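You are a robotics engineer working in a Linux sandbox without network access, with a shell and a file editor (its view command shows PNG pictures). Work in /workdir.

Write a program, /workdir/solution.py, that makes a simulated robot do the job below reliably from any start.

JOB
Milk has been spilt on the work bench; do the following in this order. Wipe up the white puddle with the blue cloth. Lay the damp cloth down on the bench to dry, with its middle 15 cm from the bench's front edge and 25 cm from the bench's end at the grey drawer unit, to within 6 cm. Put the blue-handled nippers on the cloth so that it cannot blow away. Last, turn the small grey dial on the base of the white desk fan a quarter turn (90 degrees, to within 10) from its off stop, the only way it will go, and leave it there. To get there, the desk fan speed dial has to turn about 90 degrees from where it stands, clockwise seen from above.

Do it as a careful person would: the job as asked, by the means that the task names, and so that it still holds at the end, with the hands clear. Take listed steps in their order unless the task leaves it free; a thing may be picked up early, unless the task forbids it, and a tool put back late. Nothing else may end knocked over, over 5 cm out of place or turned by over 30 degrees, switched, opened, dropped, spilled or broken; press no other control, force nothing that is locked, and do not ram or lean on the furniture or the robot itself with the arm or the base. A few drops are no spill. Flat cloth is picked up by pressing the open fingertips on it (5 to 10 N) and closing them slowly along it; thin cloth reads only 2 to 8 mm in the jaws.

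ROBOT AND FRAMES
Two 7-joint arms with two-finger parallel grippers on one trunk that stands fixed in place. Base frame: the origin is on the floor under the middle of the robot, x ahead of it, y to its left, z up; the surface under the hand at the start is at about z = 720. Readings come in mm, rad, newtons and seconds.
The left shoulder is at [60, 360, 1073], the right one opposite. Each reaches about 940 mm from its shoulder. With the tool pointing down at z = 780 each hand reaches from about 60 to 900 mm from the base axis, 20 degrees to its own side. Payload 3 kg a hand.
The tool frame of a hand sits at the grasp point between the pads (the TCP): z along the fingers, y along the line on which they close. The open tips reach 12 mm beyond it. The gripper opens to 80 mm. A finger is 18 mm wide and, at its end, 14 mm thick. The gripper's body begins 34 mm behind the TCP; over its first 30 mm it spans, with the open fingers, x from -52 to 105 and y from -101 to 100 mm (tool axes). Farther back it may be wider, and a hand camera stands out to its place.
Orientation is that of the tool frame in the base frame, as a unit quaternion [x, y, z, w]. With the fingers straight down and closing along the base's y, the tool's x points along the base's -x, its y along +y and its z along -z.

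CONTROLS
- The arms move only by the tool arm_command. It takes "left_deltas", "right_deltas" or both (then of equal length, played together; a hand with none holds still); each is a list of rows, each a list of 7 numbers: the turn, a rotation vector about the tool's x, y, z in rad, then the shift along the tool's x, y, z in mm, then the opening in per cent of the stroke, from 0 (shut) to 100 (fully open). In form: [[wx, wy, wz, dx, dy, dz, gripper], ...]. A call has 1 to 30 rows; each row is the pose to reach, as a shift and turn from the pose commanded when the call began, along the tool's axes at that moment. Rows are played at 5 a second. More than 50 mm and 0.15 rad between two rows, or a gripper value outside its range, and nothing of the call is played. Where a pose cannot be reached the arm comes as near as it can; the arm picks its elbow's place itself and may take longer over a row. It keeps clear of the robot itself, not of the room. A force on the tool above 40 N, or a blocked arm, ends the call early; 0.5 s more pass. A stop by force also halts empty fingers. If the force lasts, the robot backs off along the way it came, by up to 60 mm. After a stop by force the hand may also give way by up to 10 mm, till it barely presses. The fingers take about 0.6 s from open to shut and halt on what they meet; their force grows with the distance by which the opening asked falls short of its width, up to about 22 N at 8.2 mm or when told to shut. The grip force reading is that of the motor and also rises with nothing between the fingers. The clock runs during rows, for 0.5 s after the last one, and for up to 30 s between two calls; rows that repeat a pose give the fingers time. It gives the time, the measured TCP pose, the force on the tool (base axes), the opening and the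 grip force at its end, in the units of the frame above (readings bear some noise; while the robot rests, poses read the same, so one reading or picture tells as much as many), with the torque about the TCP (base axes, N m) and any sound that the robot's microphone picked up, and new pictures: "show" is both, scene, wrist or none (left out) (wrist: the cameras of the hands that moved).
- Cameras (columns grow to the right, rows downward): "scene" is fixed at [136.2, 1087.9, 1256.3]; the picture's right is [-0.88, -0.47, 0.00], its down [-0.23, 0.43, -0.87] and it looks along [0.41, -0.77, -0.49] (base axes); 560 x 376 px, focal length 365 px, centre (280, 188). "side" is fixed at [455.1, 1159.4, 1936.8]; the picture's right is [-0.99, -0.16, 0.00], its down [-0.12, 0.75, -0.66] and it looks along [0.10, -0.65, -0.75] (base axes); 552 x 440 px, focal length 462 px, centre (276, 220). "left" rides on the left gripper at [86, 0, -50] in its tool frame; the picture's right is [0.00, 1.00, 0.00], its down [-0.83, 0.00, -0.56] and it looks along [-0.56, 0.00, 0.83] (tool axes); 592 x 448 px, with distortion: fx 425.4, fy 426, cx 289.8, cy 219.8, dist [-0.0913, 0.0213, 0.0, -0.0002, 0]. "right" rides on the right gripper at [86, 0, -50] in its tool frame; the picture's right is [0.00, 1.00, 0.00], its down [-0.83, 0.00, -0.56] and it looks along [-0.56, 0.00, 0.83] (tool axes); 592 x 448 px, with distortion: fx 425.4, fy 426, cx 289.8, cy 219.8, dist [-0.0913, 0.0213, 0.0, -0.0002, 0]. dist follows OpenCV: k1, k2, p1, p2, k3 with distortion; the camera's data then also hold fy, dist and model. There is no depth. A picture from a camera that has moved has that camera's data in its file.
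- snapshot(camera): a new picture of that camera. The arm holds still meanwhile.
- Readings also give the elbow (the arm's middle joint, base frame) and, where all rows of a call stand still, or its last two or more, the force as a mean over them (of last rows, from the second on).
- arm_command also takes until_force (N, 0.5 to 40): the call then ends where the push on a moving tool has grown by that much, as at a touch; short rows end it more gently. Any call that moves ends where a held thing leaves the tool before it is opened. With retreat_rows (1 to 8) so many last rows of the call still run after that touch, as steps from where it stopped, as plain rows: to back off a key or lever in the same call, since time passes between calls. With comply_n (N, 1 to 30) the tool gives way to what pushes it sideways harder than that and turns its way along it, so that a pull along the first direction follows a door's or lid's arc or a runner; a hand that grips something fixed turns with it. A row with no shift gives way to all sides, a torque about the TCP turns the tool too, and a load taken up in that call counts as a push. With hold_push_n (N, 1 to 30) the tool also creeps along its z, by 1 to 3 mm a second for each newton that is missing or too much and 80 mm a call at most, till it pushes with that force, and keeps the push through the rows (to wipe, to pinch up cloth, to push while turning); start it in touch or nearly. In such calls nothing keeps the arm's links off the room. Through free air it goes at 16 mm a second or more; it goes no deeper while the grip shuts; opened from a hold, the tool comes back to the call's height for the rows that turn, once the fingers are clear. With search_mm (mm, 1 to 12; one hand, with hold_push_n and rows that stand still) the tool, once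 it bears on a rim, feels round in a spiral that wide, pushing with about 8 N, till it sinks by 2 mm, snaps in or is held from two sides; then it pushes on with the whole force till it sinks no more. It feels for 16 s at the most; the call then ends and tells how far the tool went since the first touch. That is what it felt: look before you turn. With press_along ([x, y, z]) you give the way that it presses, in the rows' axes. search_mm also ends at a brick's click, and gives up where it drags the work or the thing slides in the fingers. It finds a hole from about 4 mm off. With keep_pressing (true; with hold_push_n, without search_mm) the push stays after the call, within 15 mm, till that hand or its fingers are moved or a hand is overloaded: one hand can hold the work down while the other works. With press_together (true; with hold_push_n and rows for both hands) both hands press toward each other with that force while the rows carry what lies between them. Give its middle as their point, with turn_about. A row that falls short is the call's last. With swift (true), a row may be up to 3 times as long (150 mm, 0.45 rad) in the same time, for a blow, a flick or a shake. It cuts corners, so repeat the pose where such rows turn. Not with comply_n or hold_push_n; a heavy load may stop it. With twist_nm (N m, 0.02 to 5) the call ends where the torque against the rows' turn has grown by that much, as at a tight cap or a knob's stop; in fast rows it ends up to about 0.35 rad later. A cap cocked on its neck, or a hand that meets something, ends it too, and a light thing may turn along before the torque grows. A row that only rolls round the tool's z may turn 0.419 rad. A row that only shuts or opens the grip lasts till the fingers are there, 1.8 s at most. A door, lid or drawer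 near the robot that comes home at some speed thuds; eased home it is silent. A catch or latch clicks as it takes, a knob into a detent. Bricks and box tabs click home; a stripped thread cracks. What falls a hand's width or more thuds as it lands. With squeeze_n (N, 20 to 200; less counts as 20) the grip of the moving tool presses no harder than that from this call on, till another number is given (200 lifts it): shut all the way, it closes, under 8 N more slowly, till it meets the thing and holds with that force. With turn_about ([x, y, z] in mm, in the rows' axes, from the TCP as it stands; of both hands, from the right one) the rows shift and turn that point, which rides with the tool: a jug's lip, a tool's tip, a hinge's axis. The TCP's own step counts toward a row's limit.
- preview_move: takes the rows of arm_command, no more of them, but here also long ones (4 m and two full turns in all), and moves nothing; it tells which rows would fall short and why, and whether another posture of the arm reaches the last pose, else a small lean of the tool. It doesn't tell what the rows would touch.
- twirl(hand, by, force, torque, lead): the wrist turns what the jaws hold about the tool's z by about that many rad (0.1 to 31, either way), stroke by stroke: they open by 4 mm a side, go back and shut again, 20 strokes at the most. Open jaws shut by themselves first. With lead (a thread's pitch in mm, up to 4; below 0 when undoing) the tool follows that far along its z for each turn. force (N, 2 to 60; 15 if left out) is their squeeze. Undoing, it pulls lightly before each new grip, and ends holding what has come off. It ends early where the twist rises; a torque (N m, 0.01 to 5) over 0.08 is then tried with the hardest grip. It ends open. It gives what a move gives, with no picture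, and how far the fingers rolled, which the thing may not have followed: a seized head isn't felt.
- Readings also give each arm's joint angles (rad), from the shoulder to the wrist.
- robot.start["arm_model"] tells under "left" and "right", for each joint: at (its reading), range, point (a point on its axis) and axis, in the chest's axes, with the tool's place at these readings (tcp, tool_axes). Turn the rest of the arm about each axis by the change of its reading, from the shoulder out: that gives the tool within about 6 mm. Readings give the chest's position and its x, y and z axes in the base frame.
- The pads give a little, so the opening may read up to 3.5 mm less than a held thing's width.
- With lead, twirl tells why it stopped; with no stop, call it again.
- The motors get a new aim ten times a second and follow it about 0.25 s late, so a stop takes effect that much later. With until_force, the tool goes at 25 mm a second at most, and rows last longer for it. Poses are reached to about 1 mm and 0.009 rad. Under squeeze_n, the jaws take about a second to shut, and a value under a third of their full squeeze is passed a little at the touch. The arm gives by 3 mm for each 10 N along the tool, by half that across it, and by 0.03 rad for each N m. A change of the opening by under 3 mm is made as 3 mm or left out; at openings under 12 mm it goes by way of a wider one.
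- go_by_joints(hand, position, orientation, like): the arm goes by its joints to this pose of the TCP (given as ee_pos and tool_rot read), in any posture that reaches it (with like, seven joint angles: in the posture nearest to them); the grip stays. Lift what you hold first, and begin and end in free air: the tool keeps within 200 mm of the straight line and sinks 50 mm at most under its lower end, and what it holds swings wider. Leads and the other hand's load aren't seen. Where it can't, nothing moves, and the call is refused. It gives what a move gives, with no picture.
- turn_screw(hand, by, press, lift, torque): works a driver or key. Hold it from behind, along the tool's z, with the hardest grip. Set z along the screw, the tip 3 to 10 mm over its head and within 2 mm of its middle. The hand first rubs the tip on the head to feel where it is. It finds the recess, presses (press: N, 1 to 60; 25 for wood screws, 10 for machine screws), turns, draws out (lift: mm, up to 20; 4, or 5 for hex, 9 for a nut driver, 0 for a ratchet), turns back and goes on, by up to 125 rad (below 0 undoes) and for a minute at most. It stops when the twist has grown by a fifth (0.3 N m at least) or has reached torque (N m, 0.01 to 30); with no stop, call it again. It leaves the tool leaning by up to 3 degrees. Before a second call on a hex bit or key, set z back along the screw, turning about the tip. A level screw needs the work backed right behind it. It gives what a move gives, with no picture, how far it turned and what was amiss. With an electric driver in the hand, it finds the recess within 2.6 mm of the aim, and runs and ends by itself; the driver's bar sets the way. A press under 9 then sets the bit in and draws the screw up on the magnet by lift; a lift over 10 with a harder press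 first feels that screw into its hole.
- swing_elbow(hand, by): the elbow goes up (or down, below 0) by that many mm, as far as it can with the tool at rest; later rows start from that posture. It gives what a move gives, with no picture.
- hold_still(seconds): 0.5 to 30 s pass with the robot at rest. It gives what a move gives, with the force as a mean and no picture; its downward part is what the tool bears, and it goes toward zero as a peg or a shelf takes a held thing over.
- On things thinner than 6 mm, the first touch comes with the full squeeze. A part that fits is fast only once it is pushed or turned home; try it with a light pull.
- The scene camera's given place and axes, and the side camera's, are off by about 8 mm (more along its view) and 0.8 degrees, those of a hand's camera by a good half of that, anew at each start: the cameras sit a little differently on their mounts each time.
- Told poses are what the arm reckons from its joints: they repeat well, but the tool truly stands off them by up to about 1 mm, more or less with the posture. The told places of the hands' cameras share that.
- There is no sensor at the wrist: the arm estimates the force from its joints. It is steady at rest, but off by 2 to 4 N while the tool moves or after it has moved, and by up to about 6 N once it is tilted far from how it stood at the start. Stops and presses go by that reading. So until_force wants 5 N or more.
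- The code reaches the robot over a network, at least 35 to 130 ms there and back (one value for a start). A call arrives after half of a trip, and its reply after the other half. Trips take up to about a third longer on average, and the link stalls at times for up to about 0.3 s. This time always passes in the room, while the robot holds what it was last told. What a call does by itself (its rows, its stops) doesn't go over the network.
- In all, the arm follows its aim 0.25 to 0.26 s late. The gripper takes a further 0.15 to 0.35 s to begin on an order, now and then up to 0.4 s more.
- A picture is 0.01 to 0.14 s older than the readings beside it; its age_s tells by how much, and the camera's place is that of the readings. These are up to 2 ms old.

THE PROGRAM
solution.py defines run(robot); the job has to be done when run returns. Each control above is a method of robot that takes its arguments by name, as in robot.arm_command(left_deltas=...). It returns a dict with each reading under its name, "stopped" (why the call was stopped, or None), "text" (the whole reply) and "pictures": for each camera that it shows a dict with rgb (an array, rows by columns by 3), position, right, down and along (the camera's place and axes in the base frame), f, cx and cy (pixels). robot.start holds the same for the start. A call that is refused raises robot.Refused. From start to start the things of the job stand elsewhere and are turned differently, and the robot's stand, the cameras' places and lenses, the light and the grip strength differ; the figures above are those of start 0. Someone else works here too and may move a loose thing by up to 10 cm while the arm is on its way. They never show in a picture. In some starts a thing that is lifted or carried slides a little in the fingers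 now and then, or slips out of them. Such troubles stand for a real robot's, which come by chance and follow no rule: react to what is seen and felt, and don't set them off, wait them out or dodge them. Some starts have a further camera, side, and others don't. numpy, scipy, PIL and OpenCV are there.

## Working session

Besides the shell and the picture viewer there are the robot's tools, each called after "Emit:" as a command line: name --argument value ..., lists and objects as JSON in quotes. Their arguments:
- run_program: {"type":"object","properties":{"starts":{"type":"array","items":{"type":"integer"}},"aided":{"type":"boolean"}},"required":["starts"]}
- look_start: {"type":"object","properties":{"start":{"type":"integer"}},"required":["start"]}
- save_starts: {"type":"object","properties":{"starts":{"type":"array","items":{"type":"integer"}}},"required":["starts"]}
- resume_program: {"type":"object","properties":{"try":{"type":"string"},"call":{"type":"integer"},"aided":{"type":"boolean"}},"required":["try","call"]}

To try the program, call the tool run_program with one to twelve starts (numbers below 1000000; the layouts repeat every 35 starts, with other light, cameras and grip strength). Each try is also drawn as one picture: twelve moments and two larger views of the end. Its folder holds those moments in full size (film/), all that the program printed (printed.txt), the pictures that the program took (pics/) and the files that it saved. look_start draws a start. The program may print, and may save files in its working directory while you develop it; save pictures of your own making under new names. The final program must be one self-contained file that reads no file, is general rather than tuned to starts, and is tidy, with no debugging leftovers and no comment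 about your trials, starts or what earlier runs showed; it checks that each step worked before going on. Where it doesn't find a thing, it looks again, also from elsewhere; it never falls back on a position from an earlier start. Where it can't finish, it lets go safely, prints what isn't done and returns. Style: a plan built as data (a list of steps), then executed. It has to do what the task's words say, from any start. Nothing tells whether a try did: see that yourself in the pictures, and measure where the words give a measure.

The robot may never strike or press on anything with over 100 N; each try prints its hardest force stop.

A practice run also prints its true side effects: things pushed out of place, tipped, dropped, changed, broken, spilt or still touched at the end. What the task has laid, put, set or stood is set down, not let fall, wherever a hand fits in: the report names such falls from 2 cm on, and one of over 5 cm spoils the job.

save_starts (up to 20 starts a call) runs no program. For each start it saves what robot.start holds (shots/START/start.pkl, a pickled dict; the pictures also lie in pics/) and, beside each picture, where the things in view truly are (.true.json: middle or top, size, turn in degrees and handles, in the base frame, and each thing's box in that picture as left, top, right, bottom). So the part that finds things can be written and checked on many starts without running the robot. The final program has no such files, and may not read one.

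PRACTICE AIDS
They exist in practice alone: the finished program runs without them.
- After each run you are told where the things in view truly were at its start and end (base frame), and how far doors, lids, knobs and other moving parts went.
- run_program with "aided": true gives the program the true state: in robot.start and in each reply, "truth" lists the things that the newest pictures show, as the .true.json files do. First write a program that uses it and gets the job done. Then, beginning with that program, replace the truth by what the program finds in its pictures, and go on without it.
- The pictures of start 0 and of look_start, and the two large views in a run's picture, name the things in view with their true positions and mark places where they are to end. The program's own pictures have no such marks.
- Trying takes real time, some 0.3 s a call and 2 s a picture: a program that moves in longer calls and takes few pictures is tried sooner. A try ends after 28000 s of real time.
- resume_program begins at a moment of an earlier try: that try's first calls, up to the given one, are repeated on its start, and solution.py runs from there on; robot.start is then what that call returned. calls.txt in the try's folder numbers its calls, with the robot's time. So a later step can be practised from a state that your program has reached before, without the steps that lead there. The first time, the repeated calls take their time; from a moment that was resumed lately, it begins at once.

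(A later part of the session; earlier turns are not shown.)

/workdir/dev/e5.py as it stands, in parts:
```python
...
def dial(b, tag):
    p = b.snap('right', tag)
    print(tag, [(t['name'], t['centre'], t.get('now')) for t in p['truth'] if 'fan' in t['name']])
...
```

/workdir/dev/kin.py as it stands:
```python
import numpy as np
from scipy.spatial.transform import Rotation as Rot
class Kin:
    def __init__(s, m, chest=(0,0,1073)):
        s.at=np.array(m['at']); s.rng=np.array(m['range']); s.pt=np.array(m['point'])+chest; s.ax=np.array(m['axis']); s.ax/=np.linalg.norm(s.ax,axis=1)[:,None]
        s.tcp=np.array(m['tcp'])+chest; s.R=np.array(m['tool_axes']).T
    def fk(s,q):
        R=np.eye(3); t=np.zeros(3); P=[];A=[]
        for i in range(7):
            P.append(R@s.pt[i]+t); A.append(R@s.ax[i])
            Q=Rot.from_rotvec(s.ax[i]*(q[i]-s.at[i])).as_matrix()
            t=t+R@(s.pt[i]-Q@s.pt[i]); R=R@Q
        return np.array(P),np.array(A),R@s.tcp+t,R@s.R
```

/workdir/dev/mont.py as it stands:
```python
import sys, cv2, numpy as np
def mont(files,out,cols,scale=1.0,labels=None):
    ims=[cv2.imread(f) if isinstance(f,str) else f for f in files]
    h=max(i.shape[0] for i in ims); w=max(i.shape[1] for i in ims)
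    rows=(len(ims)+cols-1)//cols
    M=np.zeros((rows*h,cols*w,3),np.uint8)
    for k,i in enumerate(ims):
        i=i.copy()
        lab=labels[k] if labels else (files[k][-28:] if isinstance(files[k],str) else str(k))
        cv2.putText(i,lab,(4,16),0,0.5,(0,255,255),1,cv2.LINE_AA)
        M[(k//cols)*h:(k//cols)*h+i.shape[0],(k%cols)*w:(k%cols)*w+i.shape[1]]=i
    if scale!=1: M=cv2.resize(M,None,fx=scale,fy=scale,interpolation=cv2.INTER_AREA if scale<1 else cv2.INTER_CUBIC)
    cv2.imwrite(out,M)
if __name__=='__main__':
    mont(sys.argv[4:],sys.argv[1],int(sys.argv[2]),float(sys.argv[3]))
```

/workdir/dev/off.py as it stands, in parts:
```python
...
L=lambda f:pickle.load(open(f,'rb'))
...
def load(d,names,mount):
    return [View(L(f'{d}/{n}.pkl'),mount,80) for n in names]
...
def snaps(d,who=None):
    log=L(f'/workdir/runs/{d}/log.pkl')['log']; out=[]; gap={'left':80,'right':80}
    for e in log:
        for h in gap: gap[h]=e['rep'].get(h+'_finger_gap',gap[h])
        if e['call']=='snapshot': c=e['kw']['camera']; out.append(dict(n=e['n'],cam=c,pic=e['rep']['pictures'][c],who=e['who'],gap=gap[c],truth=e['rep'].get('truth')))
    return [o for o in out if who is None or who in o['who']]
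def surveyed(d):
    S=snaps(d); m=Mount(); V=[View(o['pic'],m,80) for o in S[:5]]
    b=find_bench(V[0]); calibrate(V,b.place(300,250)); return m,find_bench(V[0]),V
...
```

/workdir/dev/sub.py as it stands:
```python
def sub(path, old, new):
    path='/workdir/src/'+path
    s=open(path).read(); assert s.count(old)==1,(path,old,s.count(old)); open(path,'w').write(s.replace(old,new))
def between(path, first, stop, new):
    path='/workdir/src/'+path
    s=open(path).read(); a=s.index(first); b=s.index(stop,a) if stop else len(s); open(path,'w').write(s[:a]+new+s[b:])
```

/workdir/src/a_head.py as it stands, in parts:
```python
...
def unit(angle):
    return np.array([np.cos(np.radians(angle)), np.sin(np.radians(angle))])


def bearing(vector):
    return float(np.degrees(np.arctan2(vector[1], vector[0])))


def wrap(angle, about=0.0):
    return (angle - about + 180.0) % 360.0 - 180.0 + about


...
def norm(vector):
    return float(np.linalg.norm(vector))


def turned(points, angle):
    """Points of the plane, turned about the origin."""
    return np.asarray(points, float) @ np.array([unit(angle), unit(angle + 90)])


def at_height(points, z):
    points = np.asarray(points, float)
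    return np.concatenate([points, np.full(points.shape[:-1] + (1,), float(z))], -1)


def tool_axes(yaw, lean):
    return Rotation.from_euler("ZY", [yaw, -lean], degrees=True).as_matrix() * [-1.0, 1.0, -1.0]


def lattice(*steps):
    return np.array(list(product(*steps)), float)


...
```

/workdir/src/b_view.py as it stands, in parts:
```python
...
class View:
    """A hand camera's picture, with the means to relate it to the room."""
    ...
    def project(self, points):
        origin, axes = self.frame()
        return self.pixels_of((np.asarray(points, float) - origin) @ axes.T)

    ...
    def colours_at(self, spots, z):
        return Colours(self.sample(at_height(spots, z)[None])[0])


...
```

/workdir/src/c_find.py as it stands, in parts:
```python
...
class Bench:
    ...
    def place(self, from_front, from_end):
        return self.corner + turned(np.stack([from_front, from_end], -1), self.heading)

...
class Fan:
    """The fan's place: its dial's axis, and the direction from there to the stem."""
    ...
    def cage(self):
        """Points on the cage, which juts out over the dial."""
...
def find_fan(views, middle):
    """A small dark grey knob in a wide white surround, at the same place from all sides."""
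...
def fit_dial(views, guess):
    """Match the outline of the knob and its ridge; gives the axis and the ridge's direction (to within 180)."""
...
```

View /workdir/view/a.png

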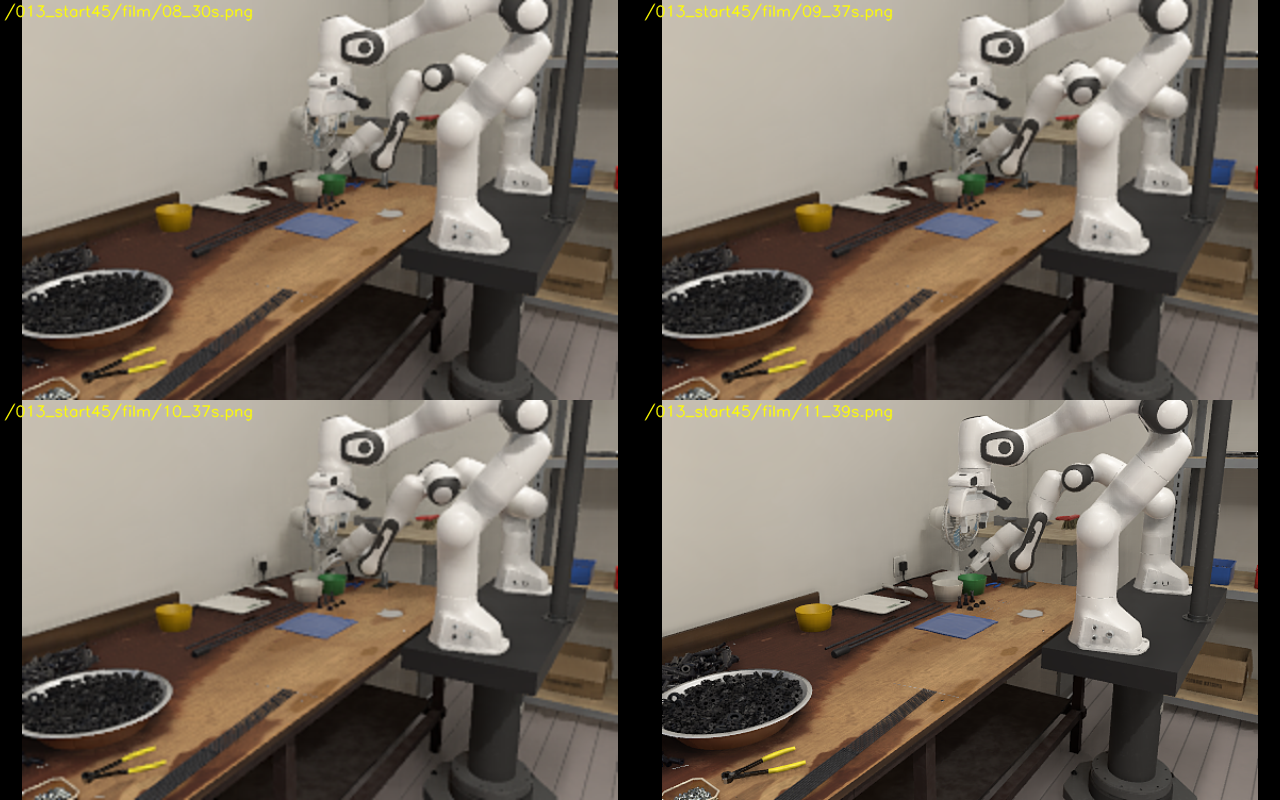

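```bash
cd /workdir && cat > dev/wrist.py <<'EOF'
import sys,pickle,json,numpy as np
sys.path.insert(0,'/workdir/dev')
from kin import Kin
from scipy.spatial import cKDTree
from scipy.spatial.transform import Rotation as R
def shift(s):
    T=json.load(open(f'/workdir/shots/{s%35}/pics/000_scene.true.json'))['things']
    top=[t for t in T if t['name'].startswith('bare')][0]['top']; return np.array([top[0]-375,top[1]-130,0])
def cyl(c,r,z0,z1,rs=None):
    a=np.linspace(0,2*np.pi,int(3*r)); return np.array([[c[0]+q*np.cos(t),c[1]+q*np.sin(t),z] for t in a for z in np.arange(z1,z0,-4) for q in (rs or [r])])
OBS=dict(post=cyl((590,-350),14,720,780,[7,14]),tub=cyl((720,-140),58,720,785),run=cyl((650,-20),8,720,763),
  drawer=np.array([[x,-562,z] for x in range(476,900,5) for z in range(720,893,4)],float),bench=np.array([[x,y,720] for x in range(450,800,8) for y in range(-450,0,8)],float))
def gaps(K,q,off):
    P,A,t,M=K.fk(q); w=P[5]-off; ax=A[5]; out={}
    for k,O in OBS.items():
        d=O-w; s=d@ax; rad=np.linalg.norm(d-s[:,None]*ax,axis=1)
        a=np.maximum(s-128,-48-s)+12; b=rad-48+12
        out[k]=(np.hypot(np.maximum(a,0),np.maximum(b,0))+np.minimum(np.maximum(a,b),0)-12).min()
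    return w,ax,out
if __name__=='__main__':
    d=sys.argv[1]; l=pickle.load(open(f'/workdir/runs/{d}/log.pkl','rb')); K=Kin(l['start']['arm_model']['right']); off=shift(int(d.split('start')[1]))
    rows=[]
    for e in l['log']:
        if 'turn_dial' in e['who'] and e['call']=='arm_command':
            r=e['rep']; q=r['right_joint angles']; w,ax,g=gaps(K,q,off); M=R.from_quat(r['right_tool_rot']).as_matrix()
            k=min(g,key=g.get); rows.append((g[k],k,e['n'],q[5]))
            if len(sys.argv)>2 and 'set_opening' not in e['who']: print(e['n'],'yaw %.0f'%(np.degrees(np.arctan2(M[1,1],M[0,1]))-90),'w',w.round(),'ax',ax.round(2),'j6 %.2f'%q[5],{k:round(v) for k,v in g.items() if v<45},'LEANT' if 'leant' in r['text'] else '')
    if rows: print(d,'least gap %.0f %s call %d'%min(rows)[:3],'least j6 %.2f'%min(r[3] for r in rows))
EOF
for d in 013_start45 013_start60 013_start39 012_start0; do python3 dev/wrist.py $d v; done
```

```text
18 yaw 28 w [ 580. -459.  917.] ax [-0.61  0.77 -0.19] j6 -0.55 {'drawer': 43} 
19 yaw 28 w [ 606. -444.  862.] ax [-0.59  0.79 -0.17] j6 -0.55 {'post': 24} 
20 yaw 28 w [ 657. -421.  852.] ax [-0.61  0.77 -0.19] j6 -0.41 {'post': 3} 
21 yaw 28 w [ 656. -419.  849.] ax [-0.6   0.78 -0.19] j6 -0.42 {'post': 0} LEANT
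23 yaw -2 w [ 623. -327.  853.] ax [-0.22  0.93 -0.28] j6 -0.32 {'post': 28} 
25 yaw 25 w [ 646. -403.  846.] ax [-0.55  0.82 -0.17] j6 -0.43 {'post': 3} LEANT
013_start45 least gap 0 post call 21 least j6 -0.55
19 yaw 29 w [ 572. -340.  973.] ax [0.52 0.44 0.73] j6 -0.08 {} 
20 yaw 28 w [ 599. -326.  918.] ax [0.53 0.43 0.73] j6 -0.13 {} 
21 yaw 28 w [ 644. -303.  903.] ax [0.5  0.46 0.73] j6 -0.10 {} 
22 yaw 28 w [ 646. -301.  900.] ax [0.5  0.46 0.73] j6 -0.10 {} 
24 yaw -2 w [ 656. -212.  886.] ax [0.63 0.37 0.68] j6 -0.57 {} 
26 yaw 28 w [ 643. -301.  897.] ax [0.47 0.51 0.72] j6 -0.10 {} 
28 yaw -2 w [ 654. -213.  883.] ax [0.62 0.39 0.68] j6 -0.57 {} 
30 yaw -2 w [ 577. -267.  862.] ax [0.2  0.96 0.19] j6 -0.57 {} 
013_start60 least gap 45 post call 30 least j6 -0.57
18 yaw 28 w [ 562. -430.  917.] ax [-0.36  0.92  0.13] j6 -0.33 {} 
19 yaw 28 w [ 586. -411.  862.] ax [-0.33  0.93  0.16] j6 -0.34 {'post': 41} 
20 yaw 28 w [ 636. -385.  852.] ax [-0.32  0.93  0.18] j6 -0.21 {'post': 33} 
21 yaw 28 w [ 635. -382.  847.] ax [-0.32  0.93  0.18] j6 -0.22 {'post': 28} 
23 yaw -2 w [ 619. -297.  847.] ax [ 0.    1.   -0.03] j6 -0.33 {'post': 23, 'tub': 31} 
25 yaw 28 w [ 636. -385.  848.] ax [-0.31  0.93  0.17] j6 -0.21 {'post': 29} 
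27 yaw -2 w [ 618. -301.  845.] ax [ 0.    1.   -0.04] j6 -0.33 {'post': 21, 'tub': 31} 
29 yaw -2 w [ 564. -295.  862.] ax [ 0.01  1.   -0.04] j6 -0.45 {'post': 38} 
30 yaw -2 w [ 472. -286.  976.] ax [0.05 1.   0.02] j6 -0.48 {} 
37 yaw 23 w [ 562. -436.  918.] ax [-0.48  0.87 -0.11] j6 -0.42 {} 
38 yaw 23 w [ 589. -420.  861.] ax [-0.45  0.89 -0.08] j6 -0.43 {'post': 30} 
39 yaw 23 w [ 639. -399.  849.] ax [-0.45  0.89 -0.07] j6 -0.28 {'post': 17} 
40 yaw 23 w [ 639. -398.  846.] ax [-0.44  0.89 -0.06] j6 -0.28 {'post': 15} 
42 yaw 3 w [ 621. -339.  848.] ax [-0.22  0.96 -0.18] j6 -0.36 {'post': 22} 
44 yaw 3 w [ 566. -340.  863.] ax [-0.21  0.96 -0.18] j6 -0.49 {'post': 36} 
45 yaw 3 w [ 474. -338.  977.] ax [-0.16  0.98 -0.13] j6 -0.50 {} 
52 yaw 23 w [ 579. -461.  924.] ax [-0.64  0.69 -0.34] j6 -0.50 {'drawer': 44} 
53 yaw 23 w [ 605. -445.  868.] ax [-0.61  0.72 -0.32] j6 -0.49 {'post': 19} 
54 yaw 23 w [ 645. -432.  858.] ax [-0.62  0.71 -0.33] j6 -0.36 {'post': -7} LEANT
013_start39 least gap -7 post call 54 least j6 -0.50
129 yaw 33 w [ 569. -436.  920.] ax [-0.31  0.91  0.26] j6 -0.13 {} 
130 yaw 33 w [ 594. -417.  867.] ax [-0.29  0.91  0.29] j6 -0.15 {} 
131 yaw 33 w [ 640. -385.  856.] ax [-0.27  0.91  0.3 ] j6 -0.06 {'post': 41} 
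132 yaw 33 w [ 640. -385.  852.] ax [-0.27  0.91  0.3 ] j6 -0.06 {'post': 37} 
134 yaw 2 w [ 621. -308.  847.] ax [-0.03  1.    0.02] j6 -0.37 {'post': 21, 'tub': 40} 
136 yaw 33 w [ 641. -387.  851.] ax [-0.28  0.91  0.29] j6 -0.06 {'post': 37} 
138 yaw 3 w [ 619. -312.  845.] ax [-0.05  1.    0.  ] j6 -0.38 {'post': 19, 'tub': 40} 
140 yaw 33 w [ 643. -388.  852.] ax [-0.3   0.91  0.27] j6 -0.06 {'post': 37} 
142 yaw 3 w [ 622. -314.  846.] ax [-0.07  1.   -0.02] j6 -0.38 {'post': 21, 'tub': 41} 
144 yaw 3 w [ 563. -313.  860.] ax [-0.07  1.   -0.02] j6 -0.51 {'post': 33} 
145 yaw 3 w [ 476. -317.  977.] ax [-0.06  1.   -0.01] j6 -0.52 {} 
150 yaw 13 w [ 547. -391.  918.] ax [-0.38  0.9  -0.19] j6 -0.52 {} 
151 yaw 13 w [ 575. -381.  863.] ax [-0.37  0.91 -0.18] j6 -0.51 {'post': 30} 
152 yaw 12 w [ 629. -369.  854.] ax [-0.37  0.91 -0.19] j6 -0.37 {'post': 19} 
153 yaw 13 w [ 630. -369.  849.] ax [-0.37  0.91 -0.18] j6 -0.37 {'post': 15} 
155 yaw 23 w [ 641. -398.  847.] ax [-0.48  0.87 -0.1 ] j6 -0.24 {'post': 12} 
157 yaw 23 w [ 593. -427.  864.] ax [-0.52  0.84 -0.17] j6 -0.41 {'post': 27} 
158 yaw 23 w [ 517. -471.  981.] ax [-0.58  0.77 -0.25] j6 -0.43 {} 
012_start0 least gap 10 post call 156 least j6 -0.52
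```

```bash
cd /workdir && cat > /tmp/ik.py <<'EOF'
exec(open('/workdir/dev/off.py').read())
from kin import Kin
import wrist
def step(K,q,p,M,w=np.ones(7),n=3):
    for _ in range(n):
        P,A,t,Q=K.fk(q)
        e=np.r_[(p-t)/1000,Rotation.from_matrix(M@Q.T).as_rotvec()]
        J=np.vstack([np.cross(A,t-P).T/1000,A.T])*w
        q=q+w*(J.T@np.linalg.solve(J@J.T+1e-5*np.eye(6),e))
    return q
def along(K,q,p1,M1,n=15):
    P,A,p0,M0=K.fk(q); rv=Rotation.from_matrix(M1@M0.T).as_rotvec()
    for k in range(1,n+1): q=step(K,q,p0+(p1-p0)*k/n,Rotation.from_rotvec(rv*k/n).as_matrix()@M0)
    return q
if __name__=='__main__':
  for d in ('013_start45','013_start39','013_start60'):
    l=L(f'/workdir/runs/{d}/log.pkl'); K=Kin(l['start']['arm_model']['right']); prev=None
    for e in l['log']:
        if e['call']!='arm_command' or 'right_deltas' not in e['kw']: continue
        q=np.array(e['rep']['right_joint angles'])
        if prev is not None and e['n']<40 and np.abs(q-prev).max()>0.03:
            P,A,t,M=K.fk(q); s=along(K,prev,t,M); print(d[-2:],e['n'],'true',(q-prev).round(2),'err',(s-q).round(2))
        prev=q
EOF
python3 /tmp/ik.py
```

```text
45 4 true [ 0.38  0.51  0.32 -0.19 -0.12 -0.88  1.73] err [ 0.01 -0.   -0.01  0.    0.   -0.   -0.  ]
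45 6 true [-0.18 -0.74 -0.29  0.88  0.14 -0.24 -2.29] err [-0.02  0.    0.02 -0.    0.01  0.   -0.01]
45 8 true [ 0.04  0.45  0.27 -0.73 -0.01  0.41  1.12] err [ 0.01 -0.   -0.01 -0.    0.    0.   -0.  ]
45 10 true [ 0.03 -0.21  0.04  0.24  0.07 -0.04  0.03] err [ 0.  0. -0.  0. -0. -0.  0.]
45 12 true [-0.26  0.56 -0.12 -0.12 -0.1  -0.72 -0.82] err [ 0.01 -0.   -0.01  0.    0.01 -0.   -0.01]
45 14 true [ 0.26 -0.02 -0.17 -0.05 -0.1   0.13  0.64] err [-0. -0.  0. -0. -0.  0.  0.]
45 16 true [ 0.16  0.12 -0.1  -0.21 -0.01  0.15  0.5 ] err [-0. -0.  0. -0. -0.  0.  0.]
45 18 true [-0.38  0.21  0.09  0.29 -0.44 -1.27 -0.68] err [ 0.07  0.01 -0.09 -0.02 -0.06 -0.02  0.1 ]
45 19 true [ 0.01  0.19  0.01 -0.18  0.04  0.   -0.03] err [ 0.    0.   -0.01 -0.   -0.   -0.    0.01]
45 20 true [-0.05  0.12  0.09 -0.25 -0.05  0.14  0.02] err [ 0.    0.   -0.   -0.   -0.   -0.    0.01]
45 23 true [ 0.62  0.06 -0.51  0.04  0.85  0.1   0.14] err [ 0.  0. -0.  0. -0.  0.  0.]
45 25 true [-0.54 -0.06  0.46 -0.02 -0.72 -0.12 -0.15] err [ 0.    0.   -0.01 -0.   -0.01 -0.    0.01]
39 4 true [ 0.29  0.47  0.23 -0.13 -0.09 -0.9   1.52] err [-0.  0.  0. -0. -0.  0.  0.]
39 6 true [-0.26 -0.55 -0.28  0.68  0.12 -0.21 -2.36] err [-0.01  0.    0.01 -0.    0.    0.   -0.  ]
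39 8 true [ 0.11  0.32  0.26 -0.62 -0.03  0.42  1.19] err [ 0.01 -0.   -0.01 -0.    0.    0.   -0.  ]
39 10 true [ 0.02 -0.24  0.02  0.27  0.05 -0.05  0.02] err [ 0.  0. -0.  0. -0. -0.  0.]
39 12 true [-0.26  0.64 -0.07 -0.27  0.03 -0.66 -0.83] err [ 0.01 -0.   -0.01 -0.    0.01  0.   -0.01]
39 14 true [ 0.25 -0.03 -0.17 -0.   -0.1   0.07  0.62] err [ 0.  0. -0.  0.  0. -0. -0.]
39 16 true [ 0.17  0.11 -0.12 -0.18 -0.02  0.13  0.54] err [ 0.  0. -0.  0.  0. -0. -0.]
39 18 true [-0.92  0.31  0.69  0.24 -0.54 -1.03 -0.9 ] err [-0.02  0.    0.03  0.01  0.07  0.   -0.08]
39 19 true [ 0.11  0.17 -0.06 -0.18  0.04 -0.01 -0.03] err [-0.  0.  0.  0.  0.  0. -0.]
39 20 true [ 0.05  0.14  0.05 -0.25  0.    0.13 -0.03] err [ 0.  0. -0. -0. -0.  0.  0.]
39 23 true [ 0.7  -0.09 -0.69  0.03  0.82 -0.11  0.28] err [-0. -0.  0. -0.  0. -0. -0.]
39 25 true [-0.7   0.08  0.68 -0.03 -0.83  0.12 -0.28] err [ 0.    0.   -0.   -0.   -0.01  0.    0.01]
39 27 true [ 0.7  -0.08 -0.69  0.03  0.83 -0.12  0.29] err [ 0.  0. -0.  0. -0.  0.  0.]
39 29 true [ 0.04 -0.14  0.01  0.26  0.01 -0.12 -0.01] err [-0. -0.  0. -0.  0. -0. -0.]
39 30 true [ 0.12 -0.44 -0.04  0.46  0.08 -0.03 -0.07] err [ 0.  0. -0.  0. -0.  0.  0.]
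39 31 true [-0.66 -0.02  0.45 -0.37 -0.43  1.   -0.34] err [ 0.09 -0.01 -0.09 -0.    0.08  0.   -0.05]
39 33 true [ 0.25 -0.05 -0.16  0.01 -0.06  0.05  0.61] err [-0.  0.  0. -0. -0.  0.  0.]
39 35 true [ 0.18  0.1  -0.12 -0.19 -0.03  0.15  0.51] err [ 0.  0. -0.  0.  0. -0. -0.]
39 37 true [-0.54  0.24  0.28  0.23 -0.53 -1.13 -0.61] err [-0.03  0.    0.05  0.01  0.06  0.01 -0.08]
39 38 true [ 0.07  0.19 -0.03 -0.19  0.05 -0.01 -0.04] err [ 0. -0. -0. -0. -0. -0.  0.]
39 39 true [-0.01  0.15  0.09 -0.25 -0.03  0.15 -0.01] err [ 0.  0. -0. -0. -0. -0.  0.]
60 5 true [ 0.02  0.11  0.19  0.34 -0.02 -1.04  1.18] err [ 0.01  0.   -0.01 -0.   -0.    0.    0.  ]
60 7 true [-0.09 -0.23 -0.61  0.22 -0.05 -0.02 -2.42] err [-0.01  0.    0.01  0.    0.   -0.   -0.  ]
60 9 true [ 0.08  0.09  0.4  -0.3   0.05  0.32  1.24] err [ 0.  0. -0. -0. -0.  0.  0.]
60 11 true [ 0.   -0.26 -0.    0.24  0.    0.02 -0.02] err [ 0.  0. -0.  0. -0. -0.  0.]
60 13 true [-0.17  0.84 -0.07 -0.44  0.34 -0.65 -0.96] err [ 0.02  0.   -0.02 -0.    0.01  0.   -0.01]
60 15 true [ 0.25 -0.07 -0.16  0.09 -0.16 -0.03  0.67] err [ 0.  0. -0. -0.  0.  0. -0.]
60 17 true [ 0.2   0.06 -0.12 -0.07 -0.08  0.04  0.6 ] err [ 0.  0. -0. -0.  0.  0. -0.]
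60 19 true [-1.46  0.59  1.34  0.06  0.17 -0.63 -1.75] err [-0.    0.   -0.    0.   -0.04 -0.    0.03]
60 20 true [ 0.13  0.15 -0.08 -0.14 -0.04 -0.05 -0.01] err [ 0.   -0.    0.   -0.    0.02  0.   -0.01]
60 21 true [ 0.16  0.06 -0.06 -0.19  0.01  0.04  0.05] err [ 0.   -0.    0.   -0.    0.01  0.   -0.01]
60 24 true [ 0.23 -0.02 -0.08 -0.03  0.31 -0.46  0.23] err [-0.    0.    0.01 -0.    0.01 -0.   -0.01]
60 26 true [-0.23  0.01  0.07  0.04 -0.36  0.46 -0.18] err [ 0.   -0.    0.   -0.    0.03  0.   -0.03]
60 28 true [ 0.23 -0.01 -0.07 -0.03  0.34 -0.46  0.2 ] err [ 0.01 -0.01 -0.01  0.   -0.01  0.    0.02]
60 30 true [ 0.3  -0.28 -0.52  0.26 -0.53 -0.    0.89] err [-0.4   0.22  0.58 -0.06  0.5  -0.08 -0.87]
```

```bash
cd /workdir && cat > /tmp/ik2.py <<'EOF'
exec(open('/tmp/ik.py').read().split("if __name__")[0])
import clear
l=L('/workdir/runs/013_start45/log.pkl'); K=Kin(l['start']['arm_model']['right'])
def at(off,yaw,back=4,up=0,lean=48): return np.array([*(np.array([835,-300])+off[:2]-back*unit(yaw)),773+up]),tool_axes(yaw,lean)
def trial(off,first,last,j7,lean):
    q=np.array([0,0.6,0,2.0,0,-0.1,j7]); p,M=at(off,first,200,170,30)
    w=np.array([1,1,1,1,1,1,0.])
    q=along(K,q,p,M,1)
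    for k in range(8):
        q[6]+=np.clip(j7-q[6],-0.2,0.2); q=step(K,q,p,M,w,4)
    if norm(K.fk(q)[2]-p)>2: return None
    g=[];j6=[];Q=[]
    for a in [(first,90,70,lean),(first,60,15,lean),(first,4,0,lean),((first+last)/2,4,0,lean),(last,4,0,lean),(last,60,15,lean),(last,90,70,lean),(last,200,170,30)]:
        q=along(K,q,*at(off,*a),4); G=wrist.gaps(K,q,off)[2]; g.append(min(G.values())); j6.append(q[5]); Q.append(q)
    return min(g),min(j6),np.abs(np.array(Q)[:,2]).max()
for off in ([0,0],[0,50],[0,-100],[-50,150],[-50,0],[-50,-150]):
    off=np.array([*off,0.]); print('shift',off)
    for first,last in ((28,-2),(15,-15),(22,-8),(5,-25)):
        print('  ',first,last,' | '.join('%.1f: '%j7+('--' if r is None else '%3.0f %.2f %.1f'%r) for j7 in (0.3,0,-0.3,-0.6,-0.9,-1.2) for r in [trial(off,first,last,j7,47)]))
EOF
python3 /tmp/ik2.py
```

```text
shift [0. 0. 0.]
   28 -2 0.3: -- | 0.0: -13 -0.50 0.7 | -0.3:  25 -0.47 0.6 | -0.6:  24 -0.50 0.8 | -0.9:  46 -0.57 0.8 | -1.2:  67 -0.89 1.3
   15 -15 0.3: -13 -0.57 0.8 | 0.0:  12 -0.46 1.0 | -0.3:  18 -0.43 1.1 | -0.6:  34 -0.60 0.6 | -0.9:  66 -1.08 1.2 | -1.2:  62 -0.61 0.7
   22 -8 0.3:   8 -0.03 1.0 | 0.0:  17 -0.41 0.8 | -0.3:  21 -0.44 1.0 | -0.6:  26 -0.50 1.1 | -0.9:  44 -0.63 0.8 | -1.2: 106 -0.46 0.6
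   5 -25 0.3:   5 -0.53 1.0 | 0.0:  -6 -0.48 1.2 | -0.3:  10 -0.51 1.3 | -0.6:  11 -0.52 1.3 | -0.9:  53 -0.84 0.6 | -1.2: --
shift [ 0. 50.  0.]
   28 -2 0.3:  -5 0.20 1.4 | 0.0:   5 -0.42 0.6 | -0.3:  24 -0.44 0.8 | -0.6:  25 -0.48 0.9 | -0.9:  50 -0.58 0.8 | -1.2:  79 -1.21 1.5
   15 -15 0.3: -13 -0.54 0.9 | 0.0:  16 -0.47 1.0 | -0.3:  14 -0.45 1.2 | -0.6:  31 -0.68 0.7 | -0.9:  91 -0.59 0.6 | -1.2:  31 -0.68 0.8
   22 -8 0.3: -12 -0.51 0.7 | 0.0:  19 -0.42 0.9 | -0.3:  21 -0.39 1.0 | -0.6:  27 -0.45 1.1 | -0.9:  53 -0.67 0.9 | -1.2:  81 -0.54 0.6
   5 -25 0.3:  18 -0.48 1.1 | 0.0:  -6 -0.47 1.2 | -0.3:  -2 -0.53 1.3 | -0.6:  60 -0.95 0.7 | -0.9:  -1 0.04 1.3 | -1.2: --
shift [   0. -100.    0.]
   28 -2 0.3: -- | 0.0: -- | -0.3:  20 -0.50 0.9 | -0.6:  21 -0.49 0.8 | -0.9:  45 -0.52 0.9 | -1.2:  53 -0.62 1.0
   15 -15 0.3: -13 0.00 1.1 | 0.0:  15 -0.42 0.8 | -0.3:  20 -0.45 0.9 | -0.6:  34 -0.50 1.1 | -0.9:  32 -0.63 0.8 | -1.2: 108 -0.45 0.6
   22 -8 0.3: -- | 0.0:  12 -0.19 0.8 | -0.3:  20 -0.48 0.6 | -0.6:  27 -0.51 0.7 | -0.9:  46 -0.57 0.8 | -1.2:  59 -0.79 1.2
   5 -25 0.3:   4 -0.56 0.9 | 0.0:  -6 -0.48 1.1 | -0.3:  16 -0.46 1.2 | -0.6:  23 -0.65 0.7 | -0.9:  95 -0.56 0.6 | -1.2:  23 -0.65 0.7
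shift [-50. 150.   0.]
   28 -2 0.3:  -7 -0.59 1.1 | 0.0:  19 -0.50 1.1 | -0.3:  22 -0.47 1.2 | -0.6:  28 -0.57 0.6 | -0.9:  54 -0.93 1.1 | -1.2:  87 -0.48 0.7
   15 -15 0.3: -12 -0.57 1.1 | 0.0:   8 -0.54 1.3 | -0.3:  46 -0.79 0.6 | -0.6:  82 -0.66 0.7 | -0.9:  64 -0.72 0.8 | -1.2: --
   22 -8 0.3:  -8 -0.61 1.1 | 0.0:  12 -0.54 1.2 | -0.3:  21 -0.52 1.3 | -0.6:  44 -0.75 0.8 | -0.9:  94 -0.54 0.7 | -1.2:  45 -0.65 0.9
   5 -25 0.3:  11 -0.48 1.2 | 0.0:  -1 -0.51 1.3 | -0.3:  -5 -0.59 1.4 | -0.6:  -5 -0.10 1.4 | -0.9: -- | -1.2: --
shift [-50.   0.   0.]
   28 -2 0.3: -- | 0.0:   3 -0.57 1.1 | -0.3:  21 -0.60 1.1 | -0.6:  29 -0.65 3.9 | -0.9:  45 -0.73 2.8 | -1.2:  53 -0.87 1.2
   15 -15 0.3:   2 -0.64 1.3 | 0.0:  13 -0.57 1.3 | -0.3:  21 -0.55 1.3 | -0.6:  24 -0.61 0.5 | -0.9:  36 -0.94 1.1 | -1.2:  87 -0.46 0.8
   22 -8 0.3:  26 0.08 1.5 | 0.0:  20 -0.54 1.2 | -0.3:  24 -0.60 4.4 | -0.6:  28 -0.68 3.8 | -0.9:  46 -0.76 0.8 | -1.2:  61 -1.30 1.5
   5 -25 0.3: -11 -0.71 1.2 | 0.0:  -3 -0.60 1.3 | -0.3:  39 -1.02 1.0 | -0.6: 103 -0.57 0.9 | -0.9:  85 -0.58 0.8 | -1.2: --
shift [ -50. -150.    0.]
   28 -2 0.3: -- | 0.0: -- | -0.3:   3 -0.63 1.0 | -0.6:  21 -0.58 0.9 | -0.9:  44 -0.60 4.1 | -1.2:  54 -0.65 1.0
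   15 -15 0.3:   4 -5.80 7.9 | 0.0:   9 -0.56 3.4 | -0.3:  21 -0.59 1.1 | -0.6:  35 -0.65 13.3 | -0.9:  33 -0.73 7.1 | -1.2:  47 -0.91 4.4
   22 -8 0.3: -- | 0.0: -13 0.20 1.6 | -0.3:  22 -0.59 7.0 | -0.6:  27 -0.61 3.5 | -0.9:  46 -0.66 7.2 | -1.2:  43 -0.75 1.0
   5 -25 0.3:  -3 -0.63 1.2 | 0.0:  13 -0.55 1.3 | -0.3:  23 -0.56 1.3 | -0.6:  22 -0.63 0.6 | -0.9:  36 -0.83 0.9 | -1.2: 103 -0.43 0.7
```

```bash
cd /workdir && cat > /tmp/ik3.py <<'EOF'
exec(open('/tmp/ik.py').read().split("if __name__")[0])
import wrist
wrist.OBS['cage']=Fan([835,-300],0).cage()
l=L('/workdir/runs/013_start45/log.pkl'); K=Kin(l['start']['arm_model']['right'])
def at(off,yaw,back=4,up=0,lean=48): return np.array([*(np.array([835,-300])+off[:2]-back*unit(yaw)),773+up]),tool_axes(yaw,lean)
def null(q):
    P,A,t,Q=K.fk(q); J=np.vstack([np.cross(A,t-P).T/1000,A.T]); return np.linalg.svd(J)[2][-1]
def manifold(off,yaw,lean):
    p,M=at(off,yaw,4,0,lean); h=np.radians(bearing(p[:2]-[60,-360]))
    q=step(K,np.array([h,1.0,0,1.7,0,-0.35,0]),p,M,n=12); out=[q]
    for sgn in (1,-1):
        r=q.copy(); v=null(r); v*=sgn*np.sign(v[6]+1e-9)
        for k in range(22):
            n=null(r); v=n*np.sign(n@v); r=step(K,r+0.2*v,p,M); 
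            if (r<K.rng[:,0]-0.3).any() or (r>K.rng[:,1]+0.3).any(): break
            out=out+[r] if sgn<0 else [r]+out
    return out
def trial(off,q0,first,last,lean):
    g=[];Q=[]
    for y in (first,last):
        q=q0
        for a in [(y,4,0,lean),(y,60,15,lean),(y,110,70,lean),(y,170,150,25)]:
            q=along(K,q,*at(off,*a),4); G=wrist.gaps(K,q,off)[2]; k=min(G,key=G.get); g.append((G[k],k)); Q.append(q)
    Q=np.array(Q); return (*min(g),np.minimum(Q-K.rng[:,0],K.rng[:,1]-Q).min())
for off in ([0,0],[-50,150],[-50,-150]):
    off=np.array([*off,0.]); print('shift',off)
    for first,last in ((28,-2),(15,-15)):
        print(' ',first,last)
        for q in manifold(off,(first+last)/2,47)[::2]:
            r=trial(off,q,first,last,47)
            if r[0]>10 and r[2]>-0.05: print('     ',q.round(1),'%3.0f %s %.2f'%r)
EOF
python3 /tmp/ik3.py
```

```text
shift [0. 0. 0.]
  28 -2
      [-0.   1.1 -0.   1.6 -0.6 -0.3  0.4]  15 post 0.07
      [-0.1  1.1  0.1  1.6 -0.4 -0.3  0.1]  29 post 0.07
      [-0.1  1.1  0.2  1.6 -0.1 -0.3 -0.2]  29 post 0.06
      [-0.2  1.1  0.4  1.6  0.1 -0.3 -0.5]  29 post 0.02
      [-0.2  1.1  0.5  1.6  0.4 -0.3 -0.8]  40 post -0.03
  15 -15
      [ 0.2  1.1 -0.2  1.6  0.  -0.3  0.2]  10 tub 0.08
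      [ 0.1  1.1 -0.   1.6  0.2 -0.4 -0.1]  14 tub 0.10
      [ 0.1  1.1  0.1  1.6  0.5 -0.4 -0.4]  24 post 0.11
      [-0.1  1.1  0.4  1.5  0.8 -0.4 -1. ]  19 cage 0.08
shift [-50. 150.   0.]
  28 -2
      [ 0.4  1.  -0.1  1.7 -0.  -0.4  0.2]  16 post 0.03
      [ 0.3  1.   0.   1.7  0.2 -0.4 -0.1]  27 post 0.07
      [ 0.2  1.   0.2  1.7  0.4 -0.4 -0.4]  33 post 0.03
  15 -15
      [ 0.7  1.1 -0.4  1.7  0.3 -0.3  0.3]  19 tub 0.00
      [ 0.6  1.1 -0.1  1.6  0.8 -0.4 -0.3]  11 tub -0.01
      [ 0.5  1.1  0.   1.5  1.  -0.4 -0.6]  13 tub -0.04
shift [ -50. -150.    0.]
  28 -2
      [-0.6  1.   0.3  1.7 -0.7 -0.4 -0. ]  26 post -0.04
      [-0.6  1.1  0.4  1.8 -0.4 -0.3 -0.3]  32 post -0.03
      [-0.7  1.1  0.6  1.8 -0.2 -0.3 -0.6]  30 post -0.03
  15 -15
      [-0.3  1.   0.1  1.8 -0.2 -0.5 -0.1]  18 tub -0.03
```

```bash
cd /workdir && python3 - <<'EOF'
exec(open('/workdir/dev/sub.py').read())
between('c_find.py','def fit_dial',None,'''def fit_dial(views, guess):
    """Match the dark outline of the knob and its ridge; gives the axis and where the ridge's white mark points."""
    circle = unit(np.arange(0, 360, 15)).T
    knob = np.concatenate([at_height(15.4 * circle, Fan.SEAT), at_height(14.6 * circle, Fan.KNOB)])
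    ridge = lattice((-14, 14), (-4.6, 4.6), (Fan.KNOB, Fan.RIDGE))
    mark = lattice((5, 14.5), (-1.6, 1.6), (Fan.RIDGE, Fan.RIDGE + 1))
    half, zoom = 48, 4
    crops = []
    for view in views:
        middle = view.project([*guess, Fan.KNOB])
        patch = cv2.getRectSubPix(np.log(view.layers[..., 2] + 6), (2 * half + 1,) * 2, tuple(map(float, middle)))
        if view.colours_at(guess + 20 * circle, Fan.KNOB).seen.all():
            edges = cv2.Laplacian(cv2.GaussianBlur(patch, (0, 0), 1.2), cv2.CV_32F)
            crops.append((view, middle - half, cv2.resize(edges, None, fx=zoom, fy=zoom, interpolation=cv2.INTER_CUBIC)))

    def misfit(p):
        total = 0.0
        for view, origin, edges in crops:
            mask = np.zeros(edges.shape, np.uint8)
            for solid, dark in ((knob, 1), (ridge, 1), (mark, 0)):
                corners = np.column_stack([p[:2] + turned(solid[:, :2], p[2]), solid[:, 2]])
                pixels = (view.project(corners) - origin + 0.5) * zoom - 0.5
                cv2.fillConvexPoly(mask, cv2.convexHull(np.round(pixels * 16).astype(np.int32)), dark, shift=4)
            total -= float(edges[mask > 0].sum())
        return total

    def refined(start):
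        return optimize.minimize(misfit, start, method="Nelder-Mead",
                                 options={"initial_simplex": start + np.eye(4, 3) * [2, 2, 6], "xatol": 0.1, "fatol": 1}).x

    best = np.array([*guess, 0.0])
    for _ in range(2):
        best = refined(min((np.array([*best[:2], angle]) for angle in range(0, 360, 10)), key=misfit))
    return best[:2], wrap(best[2])
''')
EOF
cat > /tmp/d2.py <<'EOF'
exec(open('/workdir/dev/off.py').read())
for d in ('012_start0','013_start45','013_start60','013_start39'):
    m,b,V=surveyed(d); fan=find_fan(V[1:],b.place(450,250)); print(d,'fan',fan.dial.round(1),fan.heading)
    S=[o for o in snaps(d)[5:] if 'dial_is_turned' in o['who'] or d!='012_start0']; k=2 if d=='012_start0' else 3
    for i in range(0,len(S)-k+1,k):
        W=[View(o['pic'],m,80) for o in S[i:i+k]]; t=[t for t in S[i]['truth'] if t['name']=='desk fan speed dial'][0]
        xy,a=fit_dial(W,fan.dial)
        print('  true',t['now'],'xy err',(xy-t['centre'][:2]).round(1),'joint err %.1f'%wrap(-a-t['now']),'single',[round(wrap(-fit_dial([w],xy)[1]-t['now']),1) for w in W])
EOF
python3 /tmp/d2.py | sed 's/np.float64//g'
```

```text
012_start0 fan [ 837.  -300.6] 5.0
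  true 0.0 xy err [1.9 0.1] joint err 175.9 single [(174.9), (-1.3)]
  true 90.7 xy err [2.6 0.8] joint err -14.4 single [(-14.2), (-15.1)]
  true 79.7 xy err [2.4 0.4] joint err -11.3 single [(-12.7), (-12.4)]
013_start45 fan [ 786.2 -149.8] 2.0
  true 0.0 xy err [0.3 0.8] joint err -0.8 single [(175.7), (0.6), (177.0)]
013_start60 fan [ 785.2 -449.3] 4.0
  true 0.0 xy err [-0.9  1.4] joint err -0.4 single [(175.0), (-0.1), (1.5)]
013_start39 fan [ 836.5 -251.5] 4.0
  true 0.0 xy err [ 0.3 -1.7] joint err -0.3 single [(175.6), (-0.1), (0.8)]
  true 59.8 xy err [ 0.1 -1.9] joint err -5.4 single [(167.4), (-8.4), (-5.6)]
  true 81.3 xy err [ 0.4 -2. ] joint err -9.7 single [(-17.0), (-11.6), (-6.8)]
```

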